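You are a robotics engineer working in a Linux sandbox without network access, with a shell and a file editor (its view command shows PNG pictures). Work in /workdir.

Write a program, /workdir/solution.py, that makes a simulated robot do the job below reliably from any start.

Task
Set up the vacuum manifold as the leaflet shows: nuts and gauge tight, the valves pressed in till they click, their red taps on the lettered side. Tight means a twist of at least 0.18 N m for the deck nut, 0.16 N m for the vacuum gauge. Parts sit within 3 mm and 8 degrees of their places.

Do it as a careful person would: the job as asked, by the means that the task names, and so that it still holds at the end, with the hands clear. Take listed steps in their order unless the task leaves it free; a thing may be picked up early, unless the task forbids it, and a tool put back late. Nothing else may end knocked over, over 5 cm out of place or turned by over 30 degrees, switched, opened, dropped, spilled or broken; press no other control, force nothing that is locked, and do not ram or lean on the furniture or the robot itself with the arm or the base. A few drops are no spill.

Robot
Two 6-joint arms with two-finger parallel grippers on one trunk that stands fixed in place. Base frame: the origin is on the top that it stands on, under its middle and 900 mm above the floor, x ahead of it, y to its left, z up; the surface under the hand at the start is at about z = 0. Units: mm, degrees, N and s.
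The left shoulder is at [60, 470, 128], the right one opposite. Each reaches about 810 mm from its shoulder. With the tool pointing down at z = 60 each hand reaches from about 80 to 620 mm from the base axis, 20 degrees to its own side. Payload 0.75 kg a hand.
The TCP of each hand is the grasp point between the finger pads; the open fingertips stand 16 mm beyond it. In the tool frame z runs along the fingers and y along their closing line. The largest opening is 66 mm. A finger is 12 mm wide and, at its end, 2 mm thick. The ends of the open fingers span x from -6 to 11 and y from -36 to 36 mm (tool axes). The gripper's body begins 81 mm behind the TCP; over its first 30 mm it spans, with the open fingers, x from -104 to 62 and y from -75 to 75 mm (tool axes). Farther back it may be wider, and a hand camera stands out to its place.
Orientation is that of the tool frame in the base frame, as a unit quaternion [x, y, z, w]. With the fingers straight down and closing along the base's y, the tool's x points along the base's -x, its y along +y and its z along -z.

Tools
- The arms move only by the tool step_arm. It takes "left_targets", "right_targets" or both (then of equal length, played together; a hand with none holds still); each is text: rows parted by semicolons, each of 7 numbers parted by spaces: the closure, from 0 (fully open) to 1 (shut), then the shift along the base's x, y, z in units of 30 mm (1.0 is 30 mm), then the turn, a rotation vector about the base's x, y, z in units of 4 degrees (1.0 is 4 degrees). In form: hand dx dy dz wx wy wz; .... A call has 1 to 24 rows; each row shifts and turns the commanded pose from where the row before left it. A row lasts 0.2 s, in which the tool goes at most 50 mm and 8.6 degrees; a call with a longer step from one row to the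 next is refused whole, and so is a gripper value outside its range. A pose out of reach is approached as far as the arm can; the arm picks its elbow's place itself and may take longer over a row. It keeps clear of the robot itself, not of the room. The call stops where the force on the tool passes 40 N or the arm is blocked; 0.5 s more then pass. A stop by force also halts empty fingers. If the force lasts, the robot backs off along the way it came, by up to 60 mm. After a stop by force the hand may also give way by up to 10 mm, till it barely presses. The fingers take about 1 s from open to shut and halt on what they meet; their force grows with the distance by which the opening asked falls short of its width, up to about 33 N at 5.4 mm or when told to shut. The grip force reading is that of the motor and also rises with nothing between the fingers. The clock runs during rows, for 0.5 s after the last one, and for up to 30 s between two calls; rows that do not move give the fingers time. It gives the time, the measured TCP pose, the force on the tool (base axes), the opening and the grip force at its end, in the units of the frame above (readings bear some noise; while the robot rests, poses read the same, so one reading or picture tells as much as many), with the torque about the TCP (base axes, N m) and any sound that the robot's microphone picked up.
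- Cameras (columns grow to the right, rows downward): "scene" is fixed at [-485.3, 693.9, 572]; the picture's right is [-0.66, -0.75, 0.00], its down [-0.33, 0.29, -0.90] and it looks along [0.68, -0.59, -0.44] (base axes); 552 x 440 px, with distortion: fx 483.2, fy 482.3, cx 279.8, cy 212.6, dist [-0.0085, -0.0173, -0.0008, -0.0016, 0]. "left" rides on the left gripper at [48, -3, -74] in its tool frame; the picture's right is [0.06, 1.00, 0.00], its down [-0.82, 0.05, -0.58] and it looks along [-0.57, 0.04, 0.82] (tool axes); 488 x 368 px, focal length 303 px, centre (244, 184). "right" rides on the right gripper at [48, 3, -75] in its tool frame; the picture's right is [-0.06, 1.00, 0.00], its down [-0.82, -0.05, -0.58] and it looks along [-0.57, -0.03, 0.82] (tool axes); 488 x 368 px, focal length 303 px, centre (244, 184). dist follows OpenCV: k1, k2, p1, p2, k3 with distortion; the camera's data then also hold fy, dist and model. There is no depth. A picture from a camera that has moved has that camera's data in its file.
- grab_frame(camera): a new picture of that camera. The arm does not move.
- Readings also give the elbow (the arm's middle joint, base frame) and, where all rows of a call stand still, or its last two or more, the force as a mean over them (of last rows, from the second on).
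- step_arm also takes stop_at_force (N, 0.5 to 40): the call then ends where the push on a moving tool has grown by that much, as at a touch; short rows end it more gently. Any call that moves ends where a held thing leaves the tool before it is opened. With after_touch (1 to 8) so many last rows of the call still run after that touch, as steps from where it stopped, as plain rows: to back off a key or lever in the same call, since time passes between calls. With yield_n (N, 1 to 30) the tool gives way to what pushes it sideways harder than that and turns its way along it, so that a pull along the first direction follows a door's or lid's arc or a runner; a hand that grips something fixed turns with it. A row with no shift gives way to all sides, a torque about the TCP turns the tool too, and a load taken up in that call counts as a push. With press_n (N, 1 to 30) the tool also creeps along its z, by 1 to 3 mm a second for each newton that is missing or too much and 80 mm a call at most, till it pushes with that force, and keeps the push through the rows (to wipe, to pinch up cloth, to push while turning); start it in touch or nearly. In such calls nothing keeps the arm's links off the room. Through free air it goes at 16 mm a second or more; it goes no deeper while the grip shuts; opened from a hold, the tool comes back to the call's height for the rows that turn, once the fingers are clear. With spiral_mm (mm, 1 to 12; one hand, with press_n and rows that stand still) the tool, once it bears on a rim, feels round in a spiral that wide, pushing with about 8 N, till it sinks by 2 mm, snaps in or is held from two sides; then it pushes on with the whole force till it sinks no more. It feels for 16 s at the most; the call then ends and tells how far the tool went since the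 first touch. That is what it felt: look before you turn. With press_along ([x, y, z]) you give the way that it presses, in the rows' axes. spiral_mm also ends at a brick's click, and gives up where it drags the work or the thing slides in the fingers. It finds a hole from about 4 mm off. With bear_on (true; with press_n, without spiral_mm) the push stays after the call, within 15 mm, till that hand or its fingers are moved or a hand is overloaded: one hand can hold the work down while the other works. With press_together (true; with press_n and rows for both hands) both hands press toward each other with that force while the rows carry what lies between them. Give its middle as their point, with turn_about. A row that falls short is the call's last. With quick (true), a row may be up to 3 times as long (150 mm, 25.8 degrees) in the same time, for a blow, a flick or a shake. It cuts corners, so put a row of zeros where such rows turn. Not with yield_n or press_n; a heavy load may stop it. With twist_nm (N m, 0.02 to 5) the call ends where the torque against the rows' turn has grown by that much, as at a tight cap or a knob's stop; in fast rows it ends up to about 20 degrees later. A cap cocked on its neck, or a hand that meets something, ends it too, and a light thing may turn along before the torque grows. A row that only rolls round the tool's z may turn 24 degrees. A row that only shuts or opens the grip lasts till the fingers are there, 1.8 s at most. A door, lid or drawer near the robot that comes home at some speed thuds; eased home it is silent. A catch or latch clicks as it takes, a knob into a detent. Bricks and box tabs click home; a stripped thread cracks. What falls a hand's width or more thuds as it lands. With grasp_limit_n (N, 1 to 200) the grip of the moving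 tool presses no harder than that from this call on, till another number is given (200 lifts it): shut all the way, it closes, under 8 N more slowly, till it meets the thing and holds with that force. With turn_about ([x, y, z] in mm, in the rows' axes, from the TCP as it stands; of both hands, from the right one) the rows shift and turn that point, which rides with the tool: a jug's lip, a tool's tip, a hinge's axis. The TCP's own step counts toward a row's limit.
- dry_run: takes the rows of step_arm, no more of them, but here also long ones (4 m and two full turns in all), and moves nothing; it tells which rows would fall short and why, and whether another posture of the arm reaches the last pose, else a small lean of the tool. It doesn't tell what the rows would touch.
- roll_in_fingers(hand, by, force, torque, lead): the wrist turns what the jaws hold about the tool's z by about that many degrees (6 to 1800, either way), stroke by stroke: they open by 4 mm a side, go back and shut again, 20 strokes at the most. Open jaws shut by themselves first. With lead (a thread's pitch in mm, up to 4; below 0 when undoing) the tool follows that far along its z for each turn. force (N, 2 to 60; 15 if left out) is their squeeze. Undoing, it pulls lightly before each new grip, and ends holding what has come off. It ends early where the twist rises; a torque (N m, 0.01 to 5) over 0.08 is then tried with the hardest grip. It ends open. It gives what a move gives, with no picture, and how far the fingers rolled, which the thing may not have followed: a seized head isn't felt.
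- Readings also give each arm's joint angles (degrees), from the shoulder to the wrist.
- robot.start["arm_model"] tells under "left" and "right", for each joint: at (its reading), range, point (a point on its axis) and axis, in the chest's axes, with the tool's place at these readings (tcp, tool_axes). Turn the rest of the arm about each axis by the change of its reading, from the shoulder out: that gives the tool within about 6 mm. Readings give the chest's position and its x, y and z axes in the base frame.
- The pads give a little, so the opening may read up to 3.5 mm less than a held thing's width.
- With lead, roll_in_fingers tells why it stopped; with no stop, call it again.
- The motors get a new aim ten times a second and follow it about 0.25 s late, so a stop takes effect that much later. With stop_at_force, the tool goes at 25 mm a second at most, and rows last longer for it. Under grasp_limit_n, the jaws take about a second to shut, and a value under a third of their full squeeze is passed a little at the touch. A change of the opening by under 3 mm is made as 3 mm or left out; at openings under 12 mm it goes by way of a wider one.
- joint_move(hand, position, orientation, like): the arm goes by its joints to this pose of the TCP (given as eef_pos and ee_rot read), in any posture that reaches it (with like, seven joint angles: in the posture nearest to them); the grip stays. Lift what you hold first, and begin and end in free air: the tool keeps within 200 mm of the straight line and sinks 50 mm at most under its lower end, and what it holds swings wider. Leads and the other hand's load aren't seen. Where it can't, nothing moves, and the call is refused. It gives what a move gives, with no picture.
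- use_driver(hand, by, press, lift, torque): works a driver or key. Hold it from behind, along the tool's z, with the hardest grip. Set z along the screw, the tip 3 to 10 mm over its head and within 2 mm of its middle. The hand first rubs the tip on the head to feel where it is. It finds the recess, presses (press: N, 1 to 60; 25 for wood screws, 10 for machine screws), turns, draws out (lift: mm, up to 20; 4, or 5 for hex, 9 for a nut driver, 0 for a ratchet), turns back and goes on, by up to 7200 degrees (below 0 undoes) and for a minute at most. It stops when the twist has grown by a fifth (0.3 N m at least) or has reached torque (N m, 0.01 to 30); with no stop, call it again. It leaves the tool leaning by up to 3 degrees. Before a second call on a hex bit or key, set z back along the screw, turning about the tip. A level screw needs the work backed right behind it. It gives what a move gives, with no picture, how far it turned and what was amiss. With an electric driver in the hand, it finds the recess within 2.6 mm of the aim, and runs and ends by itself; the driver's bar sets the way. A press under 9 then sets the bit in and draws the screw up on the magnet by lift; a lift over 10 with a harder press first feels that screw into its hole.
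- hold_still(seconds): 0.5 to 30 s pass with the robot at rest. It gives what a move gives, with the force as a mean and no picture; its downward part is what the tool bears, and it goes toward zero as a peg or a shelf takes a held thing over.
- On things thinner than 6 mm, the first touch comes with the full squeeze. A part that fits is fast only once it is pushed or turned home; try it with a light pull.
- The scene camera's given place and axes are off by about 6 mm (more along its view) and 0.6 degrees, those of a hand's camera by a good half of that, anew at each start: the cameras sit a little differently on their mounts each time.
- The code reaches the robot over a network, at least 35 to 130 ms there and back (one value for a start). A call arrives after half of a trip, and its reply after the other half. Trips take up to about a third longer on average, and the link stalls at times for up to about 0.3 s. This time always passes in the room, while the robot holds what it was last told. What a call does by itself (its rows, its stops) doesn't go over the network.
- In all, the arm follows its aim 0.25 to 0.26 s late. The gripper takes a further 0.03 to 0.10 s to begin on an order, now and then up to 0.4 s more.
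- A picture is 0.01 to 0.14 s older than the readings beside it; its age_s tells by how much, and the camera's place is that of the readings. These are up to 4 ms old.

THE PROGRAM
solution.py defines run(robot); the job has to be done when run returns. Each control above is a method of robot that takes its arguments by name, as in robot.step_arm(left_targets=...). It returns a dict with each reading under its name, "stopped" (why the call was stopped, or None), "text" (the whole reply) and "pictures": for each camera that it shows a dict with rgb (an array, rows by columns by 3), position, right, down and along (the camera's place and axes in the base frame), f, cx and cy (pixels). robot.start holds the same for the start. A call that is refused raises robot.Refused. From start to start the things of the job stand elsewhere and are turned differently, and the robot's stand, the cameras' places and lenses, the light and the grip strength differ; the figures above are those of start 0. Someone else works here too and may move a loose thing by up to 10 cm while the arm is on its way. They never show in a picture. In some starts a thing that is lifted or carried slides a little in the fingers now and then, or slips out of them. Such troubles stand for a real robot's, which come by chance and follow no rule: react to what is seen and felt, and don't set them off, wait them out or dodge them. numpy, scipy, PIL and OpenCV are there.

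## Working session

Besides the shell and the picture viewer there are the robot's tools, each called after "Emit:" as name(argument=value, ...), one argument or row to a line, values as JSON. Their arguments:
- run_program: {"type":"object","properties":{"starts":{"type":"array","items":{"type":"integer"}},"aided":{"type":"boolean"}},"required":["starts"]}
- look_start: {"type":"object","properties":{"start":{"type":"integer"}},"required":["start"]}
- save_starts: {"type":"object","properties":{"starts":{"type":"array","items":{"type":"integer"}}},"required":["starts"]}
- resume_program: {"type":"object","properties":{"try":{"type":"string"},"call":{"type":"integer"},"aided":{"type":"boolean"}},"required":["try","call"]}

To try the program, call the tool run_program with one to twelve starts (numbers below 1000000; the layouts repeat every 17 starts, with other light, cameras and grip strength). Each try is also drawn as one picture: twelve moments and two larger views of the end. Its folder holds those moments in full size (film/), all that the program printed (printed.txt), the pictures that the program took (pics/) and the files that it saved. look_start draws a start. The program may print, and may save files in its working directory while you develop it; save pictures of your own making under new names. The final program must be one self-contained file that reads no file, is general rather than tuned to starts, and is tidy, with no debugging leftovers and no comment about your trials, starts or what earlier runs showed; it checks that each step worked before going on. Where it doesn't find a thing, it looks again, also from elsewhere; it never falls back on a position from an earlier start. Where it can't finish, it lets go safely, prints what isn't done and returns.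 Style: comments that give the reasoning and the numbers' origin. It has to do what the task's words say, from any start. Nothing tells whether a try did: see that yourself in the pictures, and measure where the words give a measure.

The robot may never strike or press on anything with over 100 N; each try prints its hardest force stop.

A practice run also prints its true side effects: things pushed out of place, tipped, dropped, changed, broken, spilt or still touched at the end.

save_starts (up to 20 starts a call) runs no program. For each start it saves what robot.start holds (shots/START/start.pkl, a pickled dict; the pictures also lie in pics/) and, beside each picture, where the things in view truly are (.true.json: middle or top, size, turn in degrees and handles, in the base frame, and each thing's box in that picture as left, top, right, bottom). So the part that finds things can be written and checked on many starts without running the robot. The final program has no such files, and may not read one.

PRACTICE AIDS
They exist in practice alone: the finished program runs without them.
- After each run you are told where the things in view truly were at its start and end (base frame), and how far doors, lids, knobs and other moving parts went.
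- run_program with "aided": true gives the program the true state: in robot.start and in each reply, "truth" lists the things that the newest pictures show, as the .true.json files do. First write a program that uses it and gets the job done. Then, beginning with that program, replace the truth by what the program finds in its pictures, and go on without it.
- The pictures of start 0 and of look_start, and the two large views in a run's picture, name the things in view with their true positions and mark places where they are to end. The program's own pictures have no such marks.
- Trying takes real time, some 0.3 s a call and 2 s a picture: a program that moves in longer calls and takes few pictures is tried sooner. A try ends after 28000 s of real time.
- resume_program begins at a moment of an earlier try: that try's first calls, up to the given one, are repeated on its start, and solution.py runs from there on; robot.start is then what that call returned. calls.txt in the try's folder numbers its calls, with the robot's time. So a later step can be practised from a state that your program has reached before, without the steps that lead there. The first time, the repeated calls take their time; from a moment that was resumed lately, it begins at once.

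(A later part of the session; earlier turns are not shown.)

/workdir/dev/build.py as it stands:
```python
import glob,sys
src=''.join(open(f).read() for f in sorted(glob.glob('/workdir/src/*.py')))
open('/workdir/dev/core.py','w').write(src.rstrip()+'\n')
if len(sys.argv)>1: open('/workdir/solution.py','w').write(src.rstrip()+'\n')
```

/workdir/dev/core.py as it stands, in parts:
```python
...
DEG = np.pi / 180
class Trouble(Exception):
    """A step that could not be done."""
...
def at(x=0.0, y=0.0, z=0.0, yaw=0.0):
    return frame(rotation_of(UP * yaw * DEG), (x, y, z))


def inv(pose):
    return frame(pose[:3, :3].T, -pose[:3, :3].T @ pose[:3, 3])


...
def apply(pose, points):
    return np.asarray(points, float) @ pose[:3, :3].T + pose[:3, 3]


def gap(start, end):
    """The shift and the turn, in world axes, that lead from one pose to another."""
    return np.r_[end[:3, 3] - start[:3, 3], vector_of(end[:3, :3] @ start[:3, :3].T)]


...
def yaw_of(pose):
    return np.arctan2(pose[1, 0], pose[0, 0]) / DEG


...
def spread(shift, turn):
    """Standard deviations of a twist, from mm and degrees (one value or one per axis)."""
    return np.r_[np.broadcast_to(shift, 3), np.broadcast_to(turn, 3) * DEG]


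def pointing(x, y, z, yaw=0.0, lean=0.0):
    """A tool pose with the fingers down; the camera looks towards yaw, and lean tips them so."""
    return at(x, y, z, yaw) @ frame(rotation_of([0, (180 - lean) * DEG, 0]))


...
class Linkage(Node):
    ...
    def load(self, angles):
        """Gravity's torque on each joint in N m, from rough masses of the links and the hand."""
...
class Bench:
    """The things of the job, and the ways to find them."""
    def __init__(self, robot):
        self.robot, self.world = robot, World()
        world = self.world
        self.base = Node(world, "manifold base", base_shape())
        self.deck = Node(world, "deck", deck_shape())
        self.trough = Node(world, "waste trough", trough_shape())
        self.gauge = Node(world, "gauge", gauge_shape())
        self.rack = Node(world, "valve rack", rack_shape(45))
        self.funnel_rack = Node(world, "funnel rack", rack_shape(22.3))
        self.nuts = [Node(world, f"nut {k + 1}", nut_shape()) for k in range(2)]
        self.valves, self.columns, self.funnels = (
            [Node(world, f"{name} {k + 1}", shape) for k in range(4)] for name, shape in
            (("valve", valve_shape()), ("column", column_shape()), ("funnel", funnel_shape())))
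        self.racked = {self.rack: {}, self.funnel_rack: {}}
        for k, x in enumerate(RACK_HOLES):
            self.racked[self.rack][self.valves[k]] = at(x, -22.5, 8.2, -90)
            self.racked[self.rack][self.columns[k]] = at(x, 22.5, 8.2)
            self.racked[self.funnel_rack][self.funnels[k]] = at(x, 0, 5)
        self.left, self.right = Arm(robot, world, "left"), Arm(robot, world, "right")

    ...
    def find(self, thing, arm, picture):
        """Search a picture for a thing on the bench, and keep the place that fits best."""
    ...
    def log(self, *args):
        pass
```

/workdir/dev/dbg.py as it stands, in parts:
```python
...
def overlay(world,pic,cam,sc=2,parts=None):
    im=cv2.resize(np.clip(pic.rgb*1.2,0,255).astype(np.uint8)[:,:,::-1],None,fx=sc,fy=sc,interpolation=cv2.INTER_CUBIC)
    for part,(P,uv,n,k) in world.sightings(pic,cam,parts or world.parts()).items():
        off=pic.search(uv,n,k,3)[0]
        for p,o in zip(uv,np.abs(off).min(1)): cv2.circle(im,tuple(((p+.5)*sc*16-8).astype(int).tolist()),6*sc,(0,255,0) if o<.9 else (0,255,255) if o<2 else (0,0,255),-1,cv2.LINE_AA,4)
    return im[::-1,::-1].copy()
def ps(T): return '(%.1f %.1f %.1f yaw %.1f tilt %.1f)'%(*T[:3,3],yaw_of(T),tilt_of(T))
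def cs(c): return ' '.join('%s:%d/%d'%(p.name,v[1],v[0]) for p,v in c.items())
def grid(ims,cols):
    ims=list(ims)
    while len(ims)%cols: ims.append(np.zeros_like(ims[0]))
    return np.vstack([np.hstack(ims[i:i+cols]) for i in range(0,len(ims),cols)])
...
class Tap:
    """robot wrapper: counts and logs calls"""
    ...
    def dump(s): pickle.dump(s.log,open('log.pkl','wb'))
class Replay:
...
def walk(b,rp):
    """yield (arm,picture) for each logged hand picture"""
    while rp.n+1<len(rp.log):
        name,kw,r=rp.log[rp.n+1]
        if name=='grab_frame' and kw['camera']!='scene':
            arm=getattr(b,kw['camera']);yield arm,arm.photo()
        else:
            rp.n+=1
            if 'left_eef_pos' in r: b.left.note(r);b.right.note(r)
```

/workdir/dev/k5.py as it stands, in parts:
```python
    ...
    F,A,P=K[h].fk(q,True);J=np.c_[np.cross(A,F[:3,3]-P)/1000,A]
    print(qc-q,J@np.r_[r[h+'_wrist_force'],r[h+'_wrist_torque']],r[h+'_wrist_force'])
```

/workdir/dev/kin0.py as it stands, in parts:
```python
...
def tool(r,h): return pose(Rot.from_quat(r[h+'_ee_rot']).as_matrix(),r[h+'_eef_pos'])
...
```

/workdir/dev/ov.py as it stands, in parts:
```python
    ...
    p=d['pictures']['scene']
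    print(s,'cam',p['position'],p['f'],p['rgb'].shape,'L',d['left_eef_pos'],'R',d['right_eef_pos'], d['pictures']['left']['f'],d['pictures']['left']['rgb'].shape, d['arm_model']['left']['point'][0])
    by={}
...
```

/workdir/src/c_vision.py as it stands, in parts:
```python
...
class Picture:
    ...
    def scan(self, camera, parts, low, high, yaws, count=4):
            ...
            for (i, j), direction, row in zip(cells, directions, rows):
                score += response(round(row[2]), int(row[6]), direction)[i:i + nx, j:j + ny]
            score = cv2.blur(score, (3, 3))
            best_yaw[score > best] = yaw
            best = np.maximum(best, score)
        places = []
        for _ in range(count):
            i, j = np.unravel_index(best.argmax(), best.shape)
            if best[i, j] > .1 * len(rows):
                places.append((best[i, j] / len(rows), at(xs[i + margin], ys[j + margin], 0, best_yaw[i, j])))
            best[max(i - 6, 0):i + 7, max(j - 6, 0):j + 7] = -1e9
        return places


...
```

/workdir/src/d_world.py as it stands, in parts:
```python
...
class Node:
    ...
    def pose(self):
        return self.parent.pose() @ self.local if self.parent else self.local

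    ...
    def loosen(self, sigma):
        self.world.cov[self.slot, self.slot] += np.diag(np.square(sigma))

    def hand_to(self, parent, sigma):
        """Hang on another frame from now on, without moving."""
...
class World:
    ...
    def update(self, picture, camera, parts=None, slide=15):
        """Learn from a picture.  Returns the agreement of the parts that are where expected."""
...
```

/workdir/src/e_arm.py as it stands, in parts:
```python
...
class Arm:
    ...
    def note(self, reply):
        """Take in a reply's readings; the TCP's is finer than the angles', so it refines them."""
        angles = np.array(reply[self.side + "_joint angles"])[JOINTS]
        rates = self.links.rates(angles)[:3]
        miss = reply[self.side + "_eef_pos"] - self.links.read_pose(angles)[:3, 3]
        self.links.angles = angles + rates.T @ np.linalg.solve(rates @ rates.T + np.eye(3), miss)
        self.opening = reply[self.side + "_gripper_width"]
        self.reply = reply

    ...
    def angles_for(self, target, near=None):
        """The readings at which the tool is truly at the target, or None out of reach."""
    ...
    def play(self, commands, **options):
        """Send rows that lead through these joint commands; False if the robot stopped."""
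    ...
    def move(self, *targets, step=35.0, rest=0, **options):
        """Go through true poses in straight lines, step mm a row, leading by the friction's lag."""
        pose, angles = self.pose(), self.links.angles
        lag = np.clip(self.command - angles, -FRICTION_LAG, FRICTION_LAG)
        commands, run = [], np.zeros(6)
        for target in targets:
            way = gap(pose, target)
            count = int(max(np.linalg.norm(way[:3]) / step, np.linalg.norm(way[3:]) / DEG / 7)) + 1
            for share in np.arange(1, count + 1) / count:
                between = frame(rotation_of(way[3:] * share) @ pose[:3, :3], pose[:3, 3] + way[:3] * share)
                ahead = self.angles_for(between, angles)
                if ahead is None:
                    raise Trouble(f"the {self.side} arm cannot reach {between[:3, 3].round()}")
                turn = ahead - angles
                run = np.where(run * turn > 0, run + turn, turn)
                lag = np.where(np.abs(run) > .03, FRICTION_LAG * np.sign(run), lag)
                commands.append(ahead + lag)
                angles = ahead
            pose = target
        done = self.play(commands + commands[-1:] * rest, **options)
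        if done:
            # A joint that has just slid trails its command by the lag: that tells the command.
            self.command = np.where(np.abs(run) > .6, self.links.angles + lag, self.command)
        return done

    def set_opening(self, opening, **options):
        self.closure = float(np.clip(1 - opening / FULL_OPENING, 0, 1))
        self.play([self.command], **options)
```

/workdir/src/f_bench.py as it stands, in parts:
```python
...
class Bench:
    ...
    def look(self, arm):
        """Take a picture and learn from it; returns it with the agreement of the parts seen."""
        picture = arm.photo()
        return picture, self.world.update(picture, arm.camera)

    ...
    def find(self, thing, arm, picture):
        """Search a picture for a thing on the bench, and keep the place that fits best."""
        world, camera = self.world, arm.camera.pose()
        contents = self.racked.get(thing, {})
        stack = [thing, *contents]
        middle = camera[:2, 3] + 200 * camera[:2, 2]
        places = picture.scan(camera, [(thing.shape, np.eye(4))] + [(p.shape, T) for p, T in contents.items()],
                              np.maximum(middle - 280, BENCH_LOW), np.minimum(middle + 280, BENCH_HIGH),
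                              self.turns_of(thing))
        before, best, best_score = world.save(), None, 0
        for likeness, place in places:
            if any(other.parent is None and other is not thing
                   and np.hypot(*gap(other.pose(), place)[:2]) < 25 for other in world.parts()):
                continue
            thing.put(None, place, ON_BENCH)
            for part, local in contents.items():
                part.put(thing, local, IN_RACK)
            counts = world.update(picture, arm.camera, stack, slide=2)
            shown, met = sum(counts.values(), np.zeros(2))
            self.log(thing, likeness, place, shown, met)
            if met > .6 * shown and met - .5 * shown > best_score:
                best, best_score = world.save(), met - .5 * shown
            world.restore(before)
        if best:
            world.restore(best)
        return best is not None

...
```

```bash
cd /workdir && cat > dev/t_find.py <<'E'
import sys,json,glob; sys.path.insert(0,'/workdir/dev')
from dbg import *
V='-v' in sys.argv
for s in [int(a) for a in sys.argv[1:] if a!='-v']:
    rp=Replay(f'runs/008_start{s}/log.pkl');b=Bench(rp);t0=time.time();ims=[]
    if V: b.log=lambda th,l,p,sh,m: print('      ',th.name,round(float(l),2),ps(p),int(m),int(sh))
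    line=[]
    for k,(arm,pic) in enumerate(walk(b,rp)):
        c=b.world.update(pic,arm.camera)
        if V: print(k,arm.side,cs(c))
        want=[b.trough,b.funnel_rack,b.gauge,*b.nuts] if arm is b.right else [b.base,b.deck,b.rack]
        for th in want:
            if not th.known and b.find(th,arm,pic): line.append(f'{th.name}@{k}')
        ims.append(overlay(b.world,pic,arm.camera,1))
    tr=json.load(open(glob.glob(f'shots/{s}/pics/*scene*.true.json')[0]))['things']
    err=[]
    for th,nm in((b.base,'manifold base'),(b.deck,'manifold deck'),(b.trough,'waste trough'),(b.gauge,'vacuum gauge'),(b.nuts[0],'deck nut'),(b.nuts[1],'deck nut'),(b.funnels[0],'column funnel'),(b.columns[0],'spin column')):
        if not th.known: err.append(th.name+':-');continue
        d=min((np.array(x['centre'][:2])-th.pose()[:2,3] for x in tr if x['name']==nm),key=np.linalg.norm);err.append('%.0f,%.0f'%tuple(d))
    print(s,' '.join(line),'|',' '.join(err),'%.0fs'%(time.time()-t0))
    cv2.imwrite(f'dev/m{s%3}.png',grid(ims,4))
E
python dev/t_find.py -v 0 1
```

```text
0 right 
       waste trough 0.57 (270.0 -114.0 0.0 yaw 25.0 tilt 0.0) 379 402
       waste trough 0.39 (224.0 -230.0 0.0 yaw -5.0 tilt 0.0) 0 0
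       waste trough 0.39 (288.0 56.0 0.0 yaw 75.0 tilt 0.0) 0 0
       waste trough 0.39 (256.0 -120.0 0.0 yaw 22.5 tilt 0.0) 308 395
       funnel rack 0.58 (226.0 -212.0 0.0 yaw -5.0 tilt 0.0) 353 517
       funnel rack 0.41 (182.0 -220.0 0.0 yaw 25.0 tilt 0.0) 0 0
       funnel rack 0.41 (270.0 -216.0 0.0 yaw -5.0 tilt 0.0) 235 514
       funnel rack 0.38 (226.0 -226.0 0.0 yaw 7.5 tilt 0.0) 0 0
       gauge 0.32 (282.0 -20.0 0.0 yaw 0.0 tilt 0.0) 39 86
       gauge 0.26 (230.0 -4.0 0.0 yaw 0.0 tilt 0.0) 0 0
       gauge 0.25 (276.0 -178.0 0.0 yaw 0.0 tilt 0.0) 0 0
       gauge 0.24 (172.0 -212.0 0.0 yaw 0.0 tilt 0.0) 0 0
       nut 1 0.59 (102.0 -240.0 0.0 yaw 0.0 tilt 0.0) 56 74
       nut 1 0.39 (144.0 -184.0 0.0 yaw 0.0 tilt 0.0) 20 21
       nut 1 0.33 (304.0 -198.0 0.0 yaw 0.0 tilt 0.0) 9 12
       nut 1 0.29 (250.0 -198.0 0.0 yaw 0.0 tilt 0.0) 0 0
       nut 2 0.39 (144.0 -184.0 0.0 yaw 0.0 tilt 0.0) 20 21
       nut 2 0.33 (304.0 -198.0 0.0 yaw 0.0 tilt 0.0) 9 12
       nut 2 0.29 (250.0 -198.0 0.0 yaw 0.0 tilt 0.0) 0 0
1 right waste trough:339/348 funnel rack:113/115 nut 1:33/56 funnel 1:44/81 funnel 2:51/78 funnel 3:61/87 funnel 4:56/78
       gauge 0.63 (352.0 -312.0 0.0 yaw 0.0 tilt 0.0) 76 123
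       gauge 0.26 (280.0 -24.0 0.0 yaw 0.0 tilt 0.0) 31 70
       gauge 0.25 (180.0 -216.0 0.0 yaw 0.0 tilt 0.0) 0 0
2 right waste trough:404/441
3 right waste trough:253/253 gauge:85/127 funnel rack:77/78 funnel 3:80/119 funnel 4:68/106
4 left waste trough:215/271
       manifold base 0.4 (294.0 166.3 0.0 yaw -105.0 tilt 0.0) 589 663
       manifold base 0.37 (280.0 200.3 0.0 yaw 75.0 tilt 0.0) 360 704
       manifold base 0.37 (284.0 230.3 0.0 yaw 77.5 tilt 0.0) 390 682
       manifold base 0.37 (280.0 168.3 0.0 yaw -100.0 tilt 0.0) 0 0
       deck 0.3 (266.0 392.4 0.0 yaw 0.0 tilt 0.0) 199 205
       deck 0.3 (306.0 392.4 0.0 yaw 0.0 tilt 0.0) 200 206
       deck 0.24 (346.0 392.4 0.0 yaw 0.0 tilt 0.0) 144 172
       deck 0.22 (224.0 392.4 0.0 yaw 0.0 tilt 0.0) 172 183
5 left manifold base:557/802 waste trough:198/266 gauge:53/61 funnel rack:58/70 nut 1:18/35 funnel 1:47/51 funnel 2:36/47 funnel 3:27/48 funnel 4:22/49
6 left deck:159/163
       valve rack 0.48 (290.7 503.4 0.0 yaw -7.5 tilt 0.0) 594 670
       valve rack 0.39 (334.7 497.4 0.0 yaw -7.5 tilt 0.0) 457 753
       valve rack 0.29 (246.7 509.4 0.0 yaw -7.5 tilt 0.0) 388 596
       valve rack 0.2 (380.7 491.4 0.0 yaw -7.5 tilt 0.0) 0 0
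7 left manifold base:344/466 deck:313/313 valve rack:149/152 valve 1:14/16 valve 2:88/96 valve 3:82/88 valve 4:59/66 column 1:60/64 column 2:69/72 column 3:65/69
0 waste trough@0 funnel rack@0 nut 1@0 nut 2@0 gauge@1 manifold base@4 deck@4 valve rack@6 | -13,-3 -13,-6 -4,5 -7,3 -5,6 -44,-48 -6,5 -13,-6 12s
0 right 
       waste trough 0.55 (304.0 -110.0 0.0 yaw 5.0 tilt 0.0) 308 325
       waste trough 0.42 (290.0 -112.0 0.0 yaw 5.0 tilt 0.0) 270 343
       waste trough 0.41 (286.0 -206.0 0.0 yaw 0.0 tilt 0.0) 0 0
       waste trough 0.37 (318.0 -110.0 0.0 yaw 5.0 tilt 0.0) 250 302
       funnel rack 0.54 (282.0 -194.0 0.0 yaw -2.5 tilt 0.0) 365 482
       funnel rack 0.42 (326.0 -196.0 0.0 yaw -2.5 tilt 0.0) 270 493
       funnel rack 0.39 (236.0 -192.0 0.0 yaw -2.5 tilt 0.0) 248 488
       funnel rack 0.36 (276.0 -212.0 0.0 yaw 10.0 tilt 0.0) 0 0
       gauge 0.57 (426.0 -260.0 0.0 yaw 0.0 tilt 0.0) 120 133
       gauge 0.34 (320.0 -24.0 0.0 yaw 0.0 tilt 0.0) 41 89
       gauge 0.31 (308.0 -190.0 0.0 yaw 0.0 tilt 0.0) 0 0
       gauge 0.31 (264.0 -26.0 0.0 yaw 0.0 tilt 0.0) 49 88
       nut 1 0.61 (132.0 -258.0 0.0 yaw 0.0 tilt 0.0) 63 75
       nut 1 0.56 (114.0 -196.0 0.0 yaw 0.0 tilt 0.0) 47 63
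       nut 1 0.36 (310.0 -176.0 0.0 yaw 0.0 tilt 0.0) 10 10
       nut 1 0.34 (258.0 -176.0 0.0 yaw 0.0 tilt 0.0) 0 0
       nut 2 0.57 (114.0 -196.0 0.0 yaw 0.0 tilt 0.0) 47 66
       nut 2 0.37 (310.0 -176.0 0.0 yaw 0.0 tilt 0.0) 13 13
       nut 2 0.34 (258.0 -176.0 0.0 yaw 0.0 tilt 0.0) 0 0
1 right waste trough:317/329 gauge:114/122 funnel rack:95/98 nut 1:42/62 nut 2:7/12 funnel 1:63/80 funnel 2:56/77 funnel 3:57/77 funnel 4:33/47
2 right waste trough:430/437 funnel rack:85/95 nut 2:13/16 funnel 1:38/67 funnel 2:60/60 funnel 3:40/73 funnel 4:51/82
3 right waste trough:223/242 gauge:100/110 funnel rack:112/115 funnel 1:82/116 funnel 2:73/103 funnel 3:39/72 funnel 4:57/85
4 left waste trough:49/49
       manifold base 0.52 (252.0 141.6 0.0 yaw -80.0 tilt 0.0) 729 852
       manifold base 0.5 (240.0 201.6 0.0 yaw 100.0 tilt 0.0) 679 921
       manifold base 0.42 (234.0 139.6 0.0 yaw -72.5 tilt 0.0) 0 0
       manifold base 0.4 (224.0 199.6 0.0 yaw 102.5 tilt 0.0) 453 903
       deck 0.25 (322.0 354.2 0.0 yaw -2.5 tilt 0.0) 207 228
       deck 0.23 (282.0 356.2 0.0 yaw 0.0 tilt 0.0) 173 301
       deck 0.18 (242.0 356.2 0.0 yaw 0.0 tilt 0.0) 171 294
       deck 0.1 (200.0 356.2 0.0 yaw 0.0 tilt 0.0) 157 300
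5 left manifold base:744/817 deck:318/318 waste trough:228/250 funnel rack:44/44 nut 1:20/31 nut 2:23/40 funnel 1:11/11 funnel 2:11/11 funnel 3:10/10 funnel 4:6/6
6 left 
       valve rack 0.49 (333.0 496.0 0.0 yaw 0.0 tilt 0.0) 697 778
       valve rack 0.37 (289.0 496.0 0.0 yaw 0.0 tilt 0.0) 496 819
       valve rack 0.32 (379.0 498.0 0.0 yaw 2.5 tilt 0.0) 448 740
       valve rack 0.18 (243.0 496.0 0.0 yaw 0.0 tilt 0.0) 339 774
7 left manifold base:177/183 deck:407/432 valve rack:176/181 valve 1:75/87 valve 2:75/85 valve 3:66/75 valve 4:64/78 column 1:62/67 column 2:48/56 column 4:36/38
1 waste trough@0 funnel rack@0 gauge@0 nut 1@0 nut 2@0 manifold base@4 deck@4 valve rack@6 | 4,-2 4,-2 4,-2 6,-3 5,-3 5,-3 5,-2 4,-3 12s
```

View /workdir/dev/m0.png

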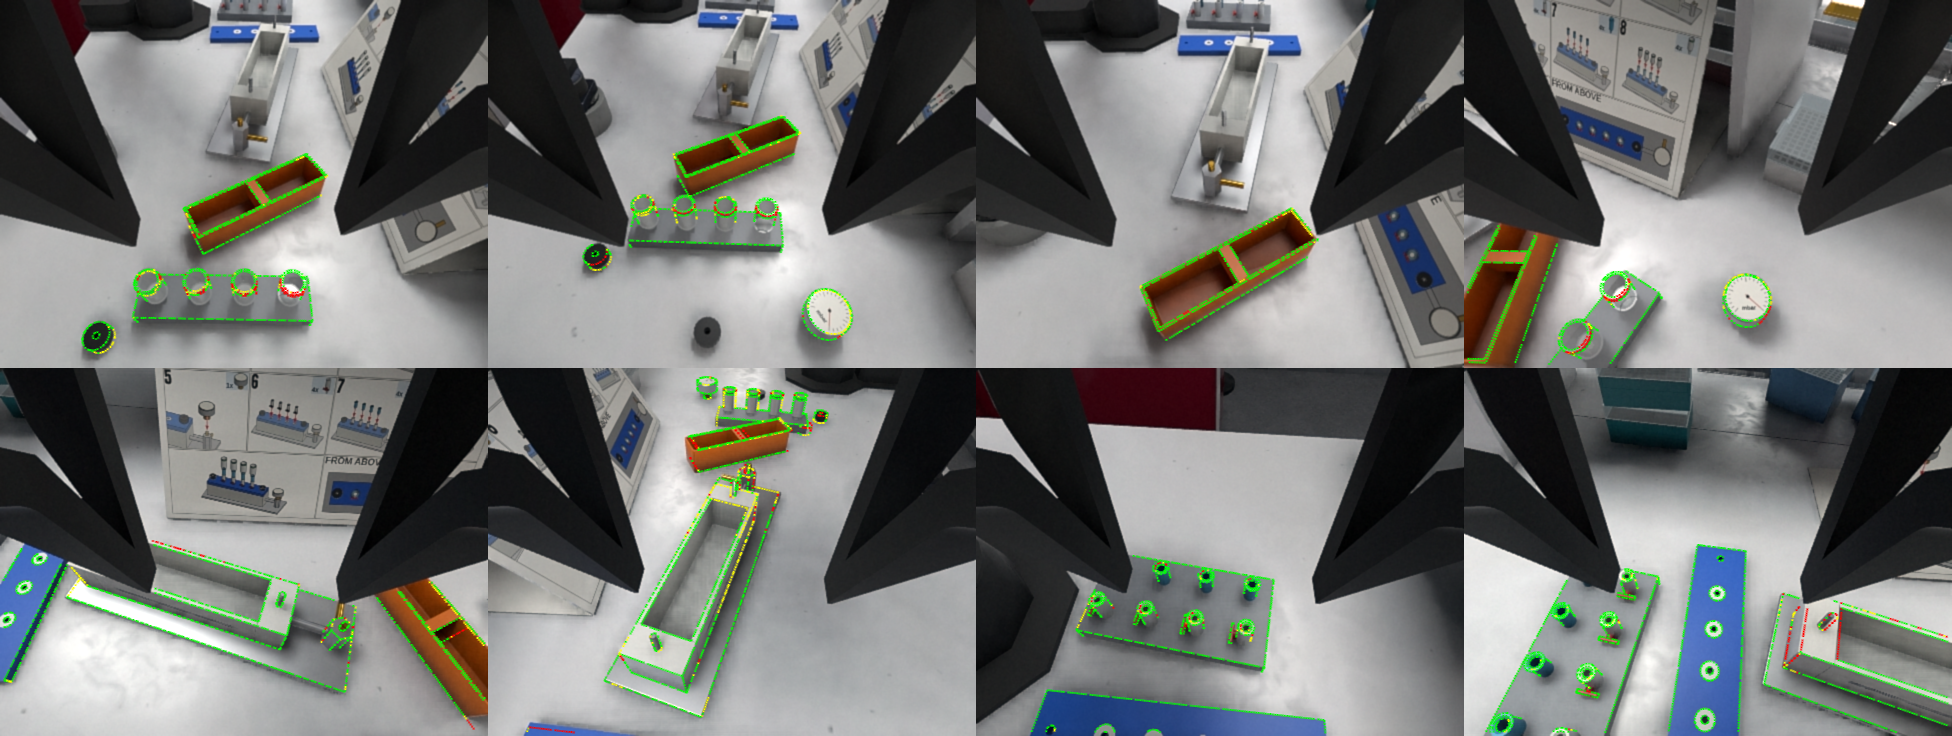

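```bash
cd /workdir && python - <<'E'
s=open('src/e_arm.py').read()
s=s.replace('''    def set_opening(self''','''    def posture_for(self, target):
        """The readings for a pose with the elbow up and the wrist unflipped, or None."""
        x, y, _ = apply(target, (0, 0, -200)) - self.links.shoulder     # the wrist is 200 mm back
        waist = self.links.axes[0, 2] * np.arctan2(y, x) / DEG
        return self.angles_for(target, np.array([waist, 0, 70, 0, 90, 0]))

    def travel(self, target, height):
        """Rise to this height, swing over the target by the joints, and sink onto it."""
        here = self.pose()
        start, end = (at(z=max(height - pose[2, 3], 0)) @ pose for pose in (here, target))
        first, last = self.angles_for(start), self.posture_for(end)
        if first is None or last is None:
            raise Trouble(f"the {self.side} arm cannot reach {target[:3, 3].round()}")
        way = [start]
        for share in np.linspace(0, 1, 2 + int(np.abs(last - first).max() / 20))[1:-1]:
            way.append(self.links.pose(first + share * (last - first)) @ self.tool.local)
            way[-1][2, 3] = max(way[-1][2, 3], min(start[2, 3], end[2, 3]))
        return self.move(*way, end, target)

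    def set_opening(self''')
s=s.replace('''            way = gap(pose, target)
''','''            way = gap(pose, target)
            if len(targets) > 1 and np.abs(way).max() < 1e-3:
                continue
''')
s=s.replace("        done = self.play(commands + commands[-1:] * rest, **options)","        commands = commands or [self.command]\n        done = self.play(commands + commands[-1:] * rest, **options)")
open('src/e_arm.py','w').write(s)
s=open('src/f_bench.py').read()
s=s.replace("if met > .6 * shown and met - .5 * shown > best_score:","if met > max(.6 * shown, 35) and met - .5 * shown > best_score:")
open('src/f_bench.py','w').write(s)
s=open('src/c_vision.py').read()
s=s.replace("if best[i, j] > .1 * len(rows):","if best[i, j] > .36 * len(rows):")
open('src/c_vision.py','w').write(s)
E
cat >> dev/dbg.py <<'E'
def survey(b):
    for arm,views,want in((b.right,((250,-160,260,90),(250,-260,260,90),(250,-350,260,90)),[b.trough,b.funnel_rack,b.gauge,*b.nuts]),(b.left,((190,130,260,0),(250,330,230,-90),(260,380,220,0),(320,440,220,90)),[b.base,b.deck,b.rack])):
        for v in views:
            arm.travel(pointing(*v),220);pic,c=b.look(arm)
            for th in want:
                if not th.known: b.find(th,arm,pic)
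def freeze(b,name):
    t=b.robot;b.robot=b.left.robot=b.right.robot=None
    pickle.dump((t.n,b),open(name+'.pkl','wb'));print('== state',name,'call',t.n)
    b.robot=b.left.robot=b.right.robot=t
def thaw(robot,path):
    n,b=pickle.load(open('/workdir/runs/'+path+'.pkl','rb'));t=Tap(robot,n);b.robot=b.left.robot=b.right.robot=t
    for p in b.world.nodes:
        f=getattr(core,p.name.replace('manifold ','').replace('waste ','').split(' ')[0]+'_shape',None)
        if f and 'rack' not in p.name: p.shape=f()
    return t,b
def see(b,arm,tag=''):
    pic,c=b.look(arm);cv2.imwrite(f'o{b.robot.n:03d}{tag}.png',overlay(b.world,pic,arm.camera));print(b.robot.n,tag,cs(c));return pic,c
def st(arm,T=None,tag=''):
    r=arm.reply;h=arm.side
    print(arm.robot.n,tag,'t%.0f'%r['time'],'err' if T is not None else 'at',gap(T,arm.pose())/spread(1,1) if T is not None else ps(arm.pose()),'F',np.array(r[h+'_wrist_force']),'w',r[h+'_gripper_width'],r[h+'_gripper_force'],r['stopped'] or '',r.get('sound') or '')
def extra(r): print('   >',' | '.join(l for l in r['text'].split('\n') if not l.startswith(('left_','right_','time','chest','truth'))))
E
python dev/build.py
cat > solution.py <<'E'
import sys; sys.path.insert(0,'/workdir/dev')
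from dbg import *
def run(robot):
    t=Tap(robot);b=Bench(t);R=b.right;L=b.left
    try:
        survey(b);freeze(b,'s0')
        f=b.funnels[3]
        G=lambda dz:at(*f.pose()[:3,3])@pointing(0,0,47+dz,90)@at(-1.5)
        R.set_opening(40);R.travel(G(55),170);see(b,R)
        R.move(G(35));st(R,G(35));see(b,R)
        R.move(G(0),step=10);st(R,G(0));see(b,R)
        R.set_opening(0);st(R,G(0));extra(R.reply);see(b,R)
        f.hand_to(R.tool,spread(.5,1))
        R.move(at(z=60)@R.pose(),step=10);st(R);see(b,R);print(ps(f.local))
        R.travel(pointing(130,-90,110,90),130);see(b,R);print(ps(f.local))
        L.travel(pointing(130,30,75,-90,35),200);see(b,L)
        T=R.pose();T=T@inv(f.local)
        place=lambda z:at(130,-90,z,yaw_of(f.pose()))@inv(f.local)
        R.move(place(15));st(R,place(15));see(b,R);see(b,L);freeze(b,'s1')
        R.move(place(-1.5),step=4);st(R,place(0));see(b,L)
        R.set_opening(40);f.hand_to(None,spread(1,2));st(R);see(b,L)
        R.move(at(z=60)@R.pose(),step=15);t.hold_still(seconds=2);see(b,L);print(ps(f.pose()))
        # does the rack slide?
        k=b.funnel_rack;P=lambda x,z:k.pose()@pointing(x,0,z,90)
        R.set_opening(0);R.travel(P(108,25),150);see(b,R);print(ps(k.pose()))
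        R.move(P(80,25),step=4,stop_at_force=15);st(R,P(80,25));R.move(P(108,25));R.move(P(108,100));k.loosen(spread((8,8,0),(0,0,3)));R.set_opening(60);see(b,R);print(ps(k.pose()))
    finally: t.dump()
E
```

```text
(no output)
```

Emit:
run_program(
  starts=[0],
)

```text
start 0: the program ran to its end; ended at 86 s after 50 calls; force stops 1, the hardest at 40 N; side effects: none; picture: runs/009_start0/film.png
truly, at the start (base frame, mm): manifold base middle [272.0, 159.0, 42.0], turned -104.0 degrees; waste trough middle [259.0, -90.0, 22.0], turned 28.0 degrees; manifold deck middle [290.0, 379.0, 6.0], turned -1.0 degrees; spin column middle [211.0, 528.0, 26.0], turned -97.0 degrees; column funnel middle [152.0, -205.0, 34.0], turned -92.0 degrees; spin column middle [255.0, 522.0, 26.0], turned -97.0 degrees; column funnel middle [197.0, -206.0, 34.0], turned -92.0 degrees; spin column middle [300.0, 517.0, 26.0], turned -97.0 degrees; column funnel middle [242.0, -207.0, 34.0], turned -92.0 degrees; spin column middle [345.0, 512.0, 26.0], turned -97.0 degrees; column funnel middle [287.0, -209.0, 34.0], turned -92.0 degrees; deck nut middle [96.0, -242.0, 8.0], turned -82.0 degrees; deck nut middle [226.0, -322.0, 8.0], turned -101.0 degrees; vacuum gauge middle [342.0, -308.0, 18.0], turned -58.0 degrees; luer valve middle [202.0, 483.0, 29.0], turned -97.0 degrees; luer valve middle [247.0, 478.0, 29.0], turned -97.0 degrees
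truly, at the end (base frame, mm): manifold base middle [272.0, 159.0, 42.0], turned -104.0 degrees; waste trough middle [259.0, -90.0, 22.0], turned 28.0 degrees; manifold deck middle [290.0, 379.0, 6.0], turned -1.0 degrees; spin column middle [211.0, 528.0, 26.0], turned -97.0 degrees; column funnel middle [210.0, -224.0, 34.0], turned -94.0 degrees; spin column middle [255.0, 522.0, 26.0], turned -97.0 degrees; column funnel middle [255.0, -227.0, 34.0], turned -94.0 degrees; spin column middle [300.0, 517.0, 26.0], turned -97.0 degrees; column funnel middle [301.0, -231.0, 34.0], turned -106.0 degrees; spin column middle [345.0, 512.0, 26.0], turned -97.0 degrees; column funnel middle [127.0, -86.0, 29.0], turned -90.0 degrees; deck nut middle [96.0, -242.0, 8.0], turned -82.0 degrees; deck nut middle [226.0, -322.0, 8.0], turned -101.0 degrees; vacuum gauge middle [342.0, -308.0, 18.0], turned -58.0 degrees; luer valve middle [202.0, 483.0, 29.0], turned -97.0 degrees; luer valve middle [247.0, 478.0, 29.0], turned -97.0 degrees
== state s0 call 14
17  waste trough:326/345 funnel rack:109/123 funnel 2:107/146 funnel 3:90/126 funnel 4:122/167
18  t38 err [ 1.21 -2.82  0.11 -0.32 -0.12 -0.24] F [1.9 0.7 3.5] w 40.0 0.1  
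19  waste trough:308/341 funnel rack:88/110 funnel 2:44/64 funnel 3:84/111 funnel 4:123/174
20  t40 err [ 1.09  0.57 -0.48 -0.01 -0.36  0.07] F [2.  1.4 3.2] w 40.0 0.1  
21  waste trough:214/220 funnel rack:76/87 funnel 3:49/65 funnel 4:152/190
22  t42 err [ 0.9  -0.15 -1.22  0.15 -0.04  0.13] F [0.3 0.6 5.7] w 21.2 33.3  
   > right joints allow a turn about the tool's z of: [210.0, -130.0]
23  waste trough:135/140 funnel rack:68/73 funnel 3:59/83 funnel 4:23/94
24  t44 at (295.4 -205.9 110.4 yaw -89.8 tilt 0.2) F [-1.3 -0.8 -5.1] w 21.2 32.7  
25  waste trough:180/206 funnel rack:110/132 funnel 2:97/134 funnel 3:129/175 funnel 4:80/97
(1.6 0.5 46.1 yaw -89.0 tilt 0.8)
27  waste trough:127/139 funnel 4:78/95
(1.5 0.5 46.0 yaw -89.0 tilt 0.8)
30  waste trough:161/173 funnel rack:61/69 nut 1:28/48 nut 2:7/10 funnel 1:42/67 funnel 2:61/70 funnel 3:41/44
31  t58 err [ 2.58 -2.71 -0.98 -0.55 -0.84 -0.  ] F [1.1 1.5 2.5] w 21.0 33.0  
32  waste trough:71/77 funnel 4:77/93
33  
== state s1 call 33
34  t60 err [ 2.41 -0.16  0.04  0.2  -0.95  0.  ] F [ 0.3  1.2 15.7] w 21.0 33.5  
35  
36  t61 at (132.0 -88.7 42.7 yaw -89.3 tilt 1.6) F [-0.5  1.8  4.7] w 40.0 0.1  
37  
40  
(132.8 -90.1 -3.3 yaw -0.3 tilt 0.8)
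43  waste trough:194/226
(226.0 -209.4 -0.2 yaw -1.1 tilt 0.1)
46  t82 err [-14.55   8.44   9.48   0.38   0.1   -0.39] F [ 0.7 -0.4 -1.2] w 0.0 0.1 stopped in row 7 (right hand): the force on the tool changed by as much as was asked; the commanded pose now lies on the row's line, as far along as the tool got 
50  waste trough:276/309
(225.7 -209.5 -0.2 yaw -1.1 tilt 0.1)
```

View /workdir/runs/009_start0/film.png

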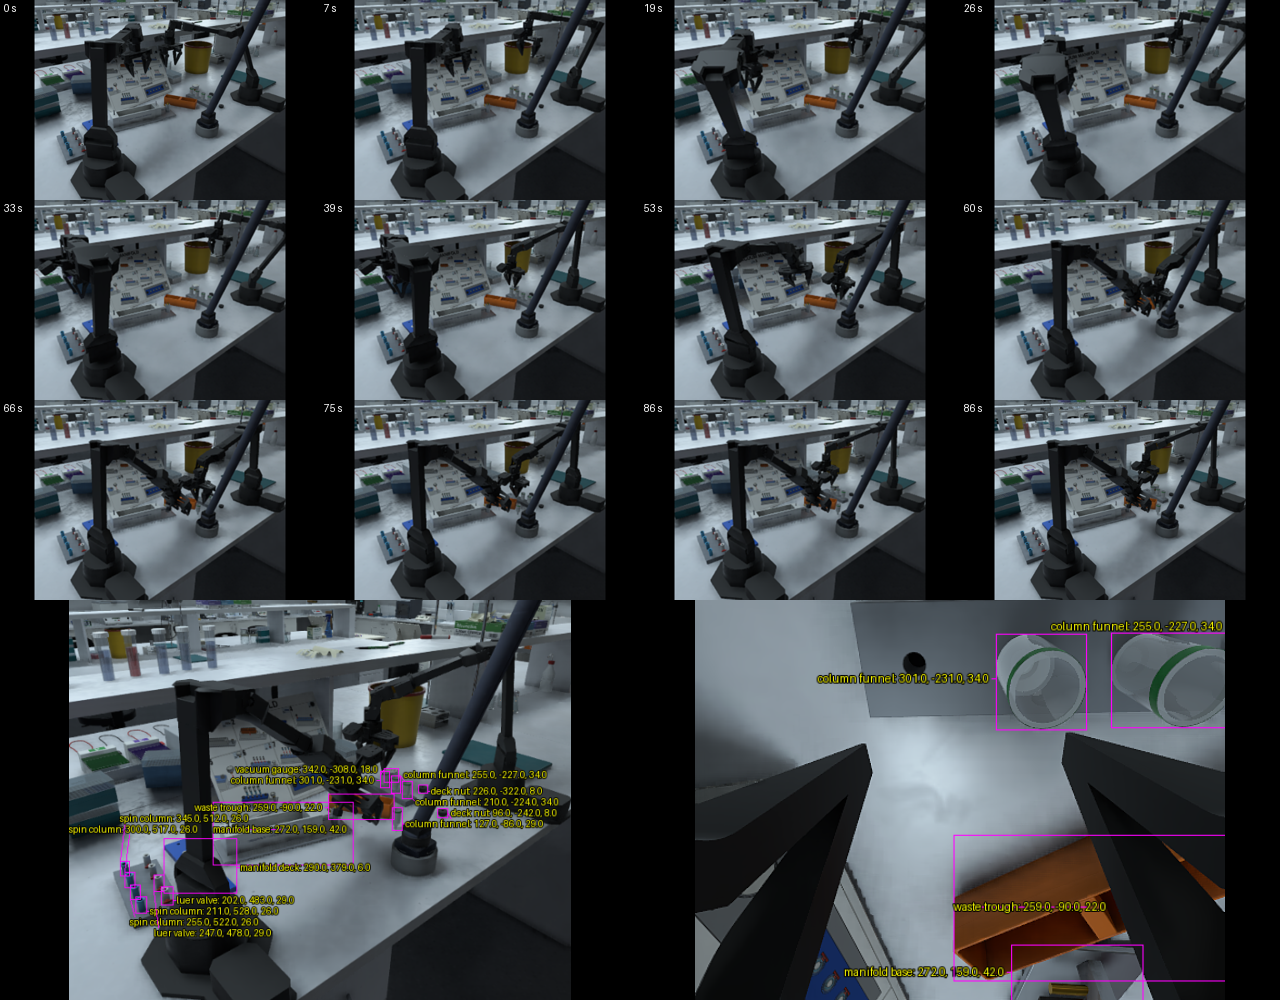

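```bash
cd /workdir && cat > dev/g.py <<'E'
import sys,cv2,numpy as np
# g.py cols scale files... (no flipping) -> dev/m.png
cols,sc=int(sys.argv[1]),float(sys.argv[2]);ims=[]
for f in sys.argv[3:]:
    im=cv2.imread(f)
    if '/pics/' in f and 'scene' not in f: im=np.clip(im[::-1,::-1]*max(1,min(2.5,130/im.mean())),0,255).astype(np.uint8)
    im=cv2.resize(im,(int(488*sc),int(368*sc)),interpolation=cv2.INTER_AREA if im.shape[1]>488*sc else cv2.INTER_CUBIC);cv2.putText(im,f.split('/')[-1],(4,14),0,.5,(0,255,255),1);ims.append(im)
while len(ims)%cols: ims.append(np.zeros_like(ims[0]))
cv2.imwrite('/workdir/dev/m.png',np.vstack([np.hstack(ims[i:i+cols]) for i in range(0,len(ims),cols)]))
E
D=runs/009_start0; ls $D $D/pics | tr '\n' ' '; python dev/g.py 3 1.25 $D/o021.png $D/o023.png $D/o025.png $D/o030.png $D/o033.png $D/o037.png $D/o040.png $D/o043.png $D/o050.png
```

```text
runs/009_start0: calls.txt film film.png log.pkl o017.png o019.png o021.png o023.png o025.png o027.png o030.png o032.png o033.png o035.png o037.png o040.png o043.png o050.png pics printed.txt s0.pkl s1.pkl solution.py  runs/009_start0/pics: 000_left.json 000_left.png 000_right.json 000_right.png 000_scene.json 000_scene.png 002_right.json 002_right.png 005_right.json 005_right.png 007_right.json 007_right.png 009_left.json 009_left.png 013_left.json 013_left.png 016_left.json 016_left.png 019_left.json 019_left.png 022_right.json 022_right.png 025_right.json 025_right.png 027_right.json 027_right.png 029_right.json 029_right.png 032_right.json 032_right.png 034_right.json 034_right.png 038_left.json 038_left.png 040_right.json 040_right.png 041_left.json 041_left.png 044_left.json 044_left.png 046_left.json 046_left.png 050_left.json 050_left.png 053_right.json 053_right.png 063_right.json 063_right.png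 
```

View /workdir/dev/m.png

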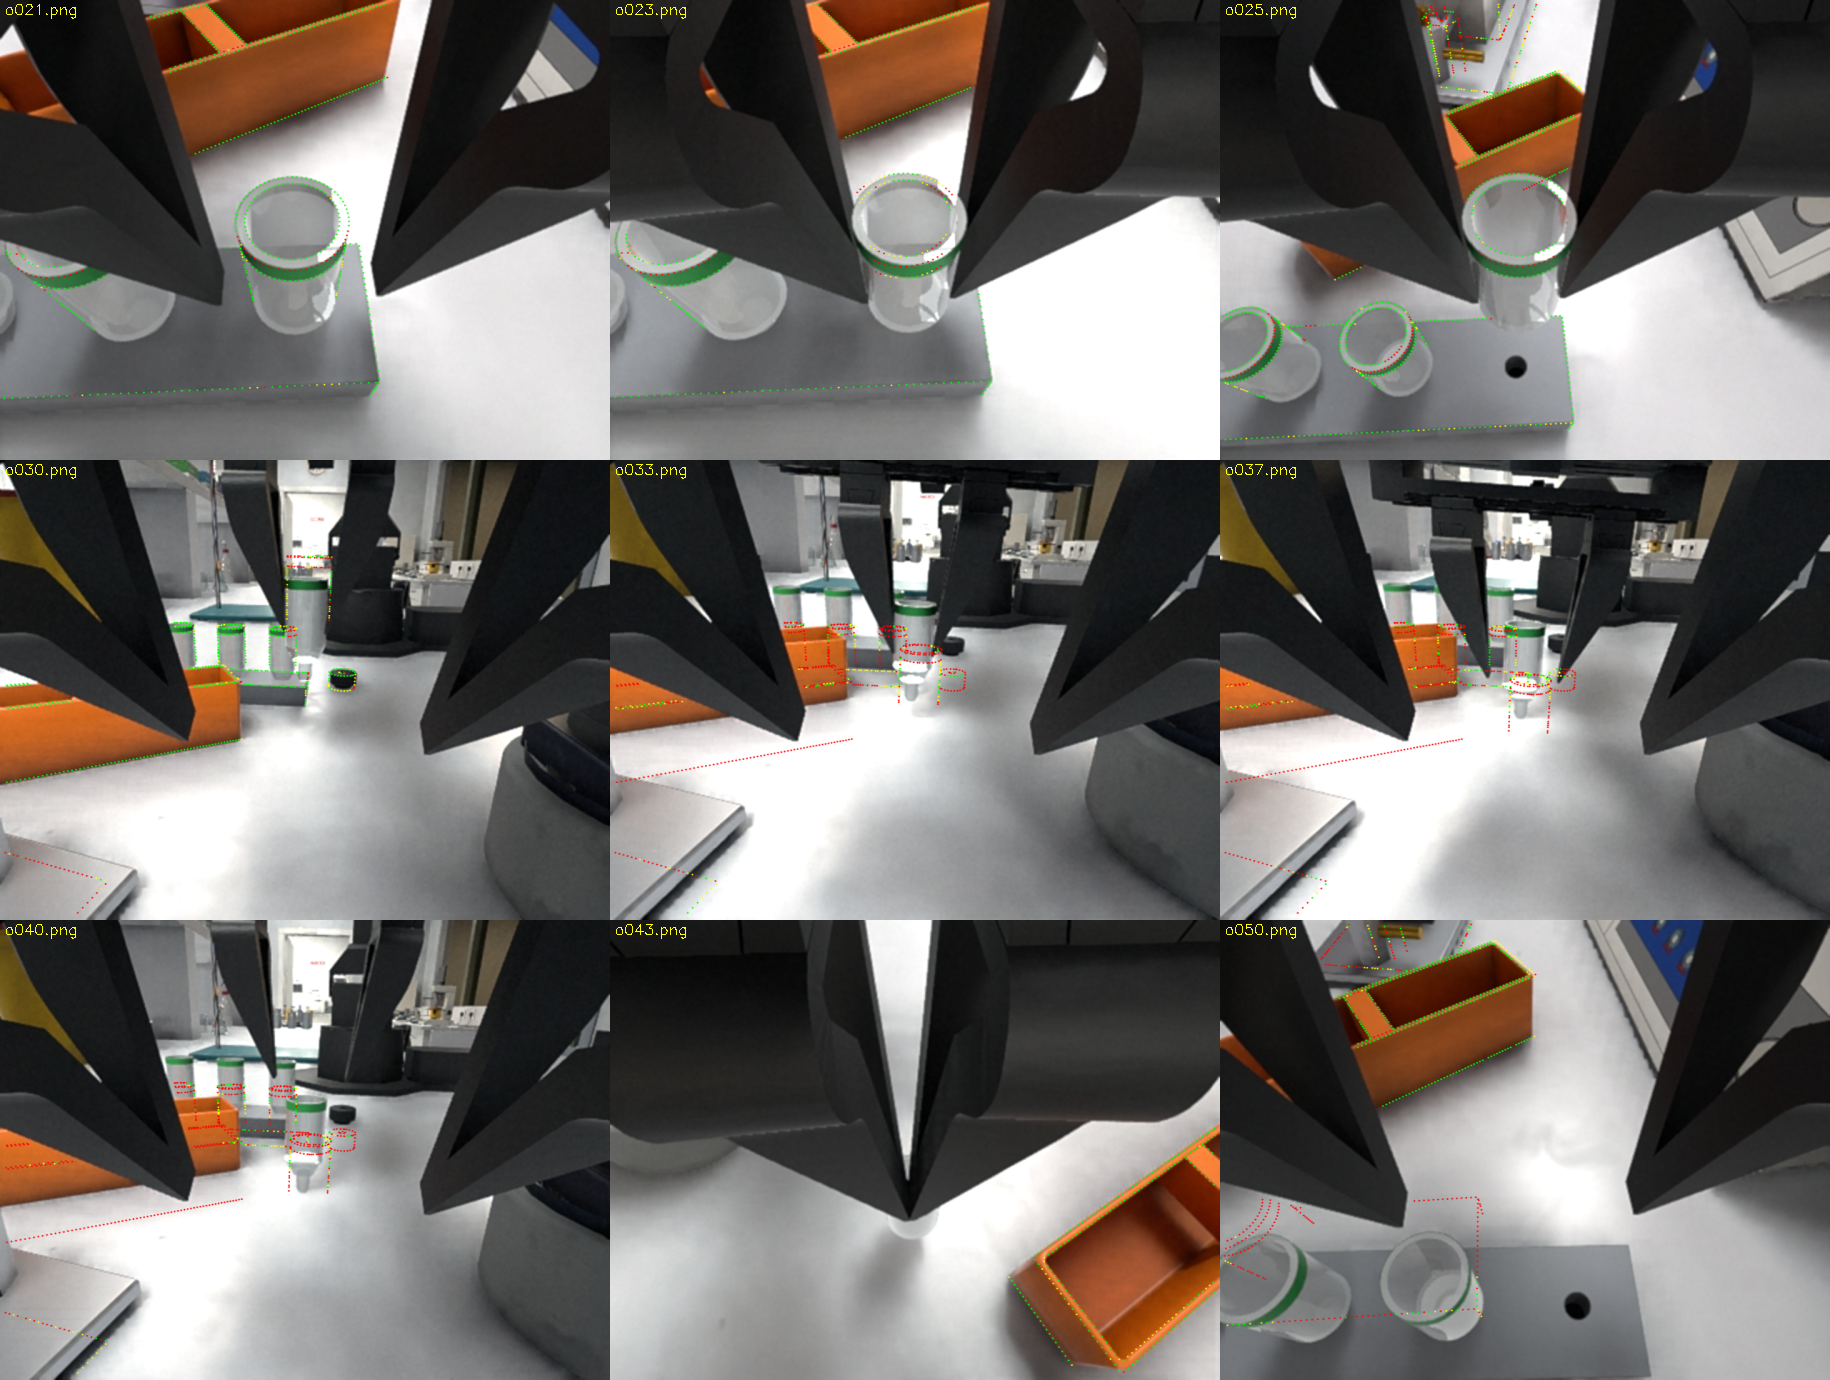

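```bash
cd /workdir && D=runs/009_start0; sed -n '1,8p;48,70p' $D/calls.txt | cut -c1-150; python - <<'E'
import sys; sys.path.insert(0,'dev')
from dbg import *
L=pickle.load(open('runs/009_start0/log.pkl','rb'))
for i,(n,kw,r) in enumerate(L):
    if i>=40 and n!='grab_frame': print(i,n,[len(v.split(';')) for v in kw.values() if isinstance(v,str)],r['time'],r['right_eef_pos'],r['right_wrist_force'],r['left_eef_pos'],r['stopped'])
rp=Replay('runs/009_start0/log.pkl');b=Bench(rp);b.log=lambda th,l,p,sh,m: print('      ',th.name,round(float(l),2),ps(p),int(m),int(sh));ims=[]
for k,(arm,pic) in enumerate(walk(b,rp)):
    c=b.world.update(pic,arm.camera);print(k,cs(c))
    for th in [b.trough,b.funnel_rack,b.gauge,*b.nuts] if arm is b.right else [b.base,b.deck,b.rack]:
        if not th.known: b.find(th,arm,pic)
    ims.append(overlay(b.world,pic,arm.camera,1))
    if k==6: break
cv2.imwrite('dev/m.png',grid(ims[3:],2))
E
```

```text
1 3.8 s step_arm
2 3.9 s grab_frame
3 6.7 s step_arm
4 6.8 s grab_frame
5 9.5 s step_arm
6 9.6 s grab_frame
7 11.7 s step_arm
8 11.8 s grab_frame
48 84.4 s step_arm
49 86.2 s step_arm
50 86.3 s grab_frame
41 step_arm [1] 67.5 [133.8, -97.1, 85.7] [0.5, -3.4, -19.0] [124.6, 37.8, 66.8] None
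42 step_arm [14] 68.7 [134.4, -105.9, 108.4] [0.7, 5.9, 2.5] [128.7, 33.5, 80.9] stopped in row 3 (right hand): the force on the tool passed its limit at 40 N (the readings are from after the stop) (hand on the other arm); the commanded pose is now the measured one
44 step_arm [24] 74.5 [205.8, -153.6, 70.1] [3.6, 8.2, -0.6] [127.8, 33.9, 79.9] None
45 step_arm [24] 80.3 [272.7, -199.1, 34.6] [0.9, 4.0, 10.7] [127.7, 34.2, 79.1] None
46 step_arm [8] 82.4 [288.7, -204.9, 34.2] [0.7, -0.4, -1.2] [128.1, 34.6, 79.1] stopped in row 7 (right hand): the force on the tool changed by as much as was asked; the commanded pose now lies on the row's line, as far along as the tool got
47 step_arm [2] 83.4 [328.3, -210.0, 34.5] [-9.6, -4.7, 15.7] [128.0, 34.5, 79.1] None
48 step_arm [2] 84.4 [329.9, -217.4, 87.0] [-0.9, 0.1, -5.2] [128.0, 34.5, 79.2] None
49 step_arm [1] 86.2 [331.1, -218.9, 88.5] [1.3, 0.9, -4.5] [127.9, 34.5, 79.2] None
0 
       waste trough 0.6 (268.0 -109.6 0.0 yaw 25.0 tilt 0.0) 418 446
       waste trough 0.51 (306.0 166.4 0.0 yaw 75.0 tilt 0.0) 0 0
       waste trough 0.44 (310.0 180.4 0.0 yaw 77.5 tilt 0.0) 111 233
       waste trough 0.43 (254.0 -117.6 0.0 yaw 25.0 tilt 0.0) 324 449
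1 waste trough:373/389
       funnel rack 0.59 (230.0 -210.0 0.0 yaw -2.5 tilt 0.0) 360 517
       funnel rack 0.42 (190.0 -232.0 0.0 yaw 20.0 tilt 0.0) 0 0
       funnel rack 0.4 (274.0 -212.0 0.0 yaw -2.5 tilt 0.0) 240 528
       funnel rack 0.39 (232.0 -224.0 0.0 yaw 10.0 tilt 0.0) 0 0
       nut 1 0.59 (106.0 -242.0 0.0 yaw 0.0 tilt 0.0) 53 69
       nut 1 0.39 (148.0 -186.0 0.0 yaw 0.0 tilt 0.0) 17 19
       nut 2 0.39 (148.0 -186.0 0.0 yaw 0.0 tilt 0.0) 13 19
2 waste trough:336/355 funnel rack:121/122 funnel 1:53/81 funnel 2:50/76 funnel 3:49/76 funnel 4:60/84
       gauge 0.61 (352.0 -310.0 0.0 yaw 0.0 tilt 0.0) 86 118
       nut 2 0.61 (234.0 -324.0 0.0 yaw 0.0 tilt 0.0) 53 66
       nut 2 0.4 (308.0 -178.0 0.0 yaw 0.0 tilt 0.0) 12 16
3 waste trough:205/261
       manifold base 0.41 (292.0 165.3 0.0 yaw -105.0 tilt 0.0) 578 661
       manifold base 0.38 (278.0 199.3 0.0 yaw 75.0 tilt 0.0) 353 698
       manifold base 0.37 (278.0 169.3 0.0 yaw -100.0 tilt 0.0) 0 0
       manifold base 0.37 (284.0 229.3 0.0 yaw 77.5 tilt 0.0) 362 652
4 manifold base:752/811 waste trough:211/275
5 manifold base:409/440
       deck 0.58 (302.8 383.9 0.0 yaw 0.0 tilt 0.0) 317 317
       deck 0.42 (262.8 383.9 0.0 yaw 0.0 tilt 0.0) 240 267
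       deck 0.41 (344.8 383.9 0.0 yaw 0.0 tilt 0.0) 255 338
       valve rack 0.38 (242.5 508.3 0.0 yaw -7.5 tilt 0.0) 501 570
       valve rack 0.38 (288.5 502.3 0.0 yaw -7.5 tilt 0.0) 565 602
6 deck:119/119 valve rack:206/211 valve 1:63/75 valve 2:70/78 valve 3:73/84 valve 4:63/74 column 2:47/60 column 3:51/57 column 4:54/61
```

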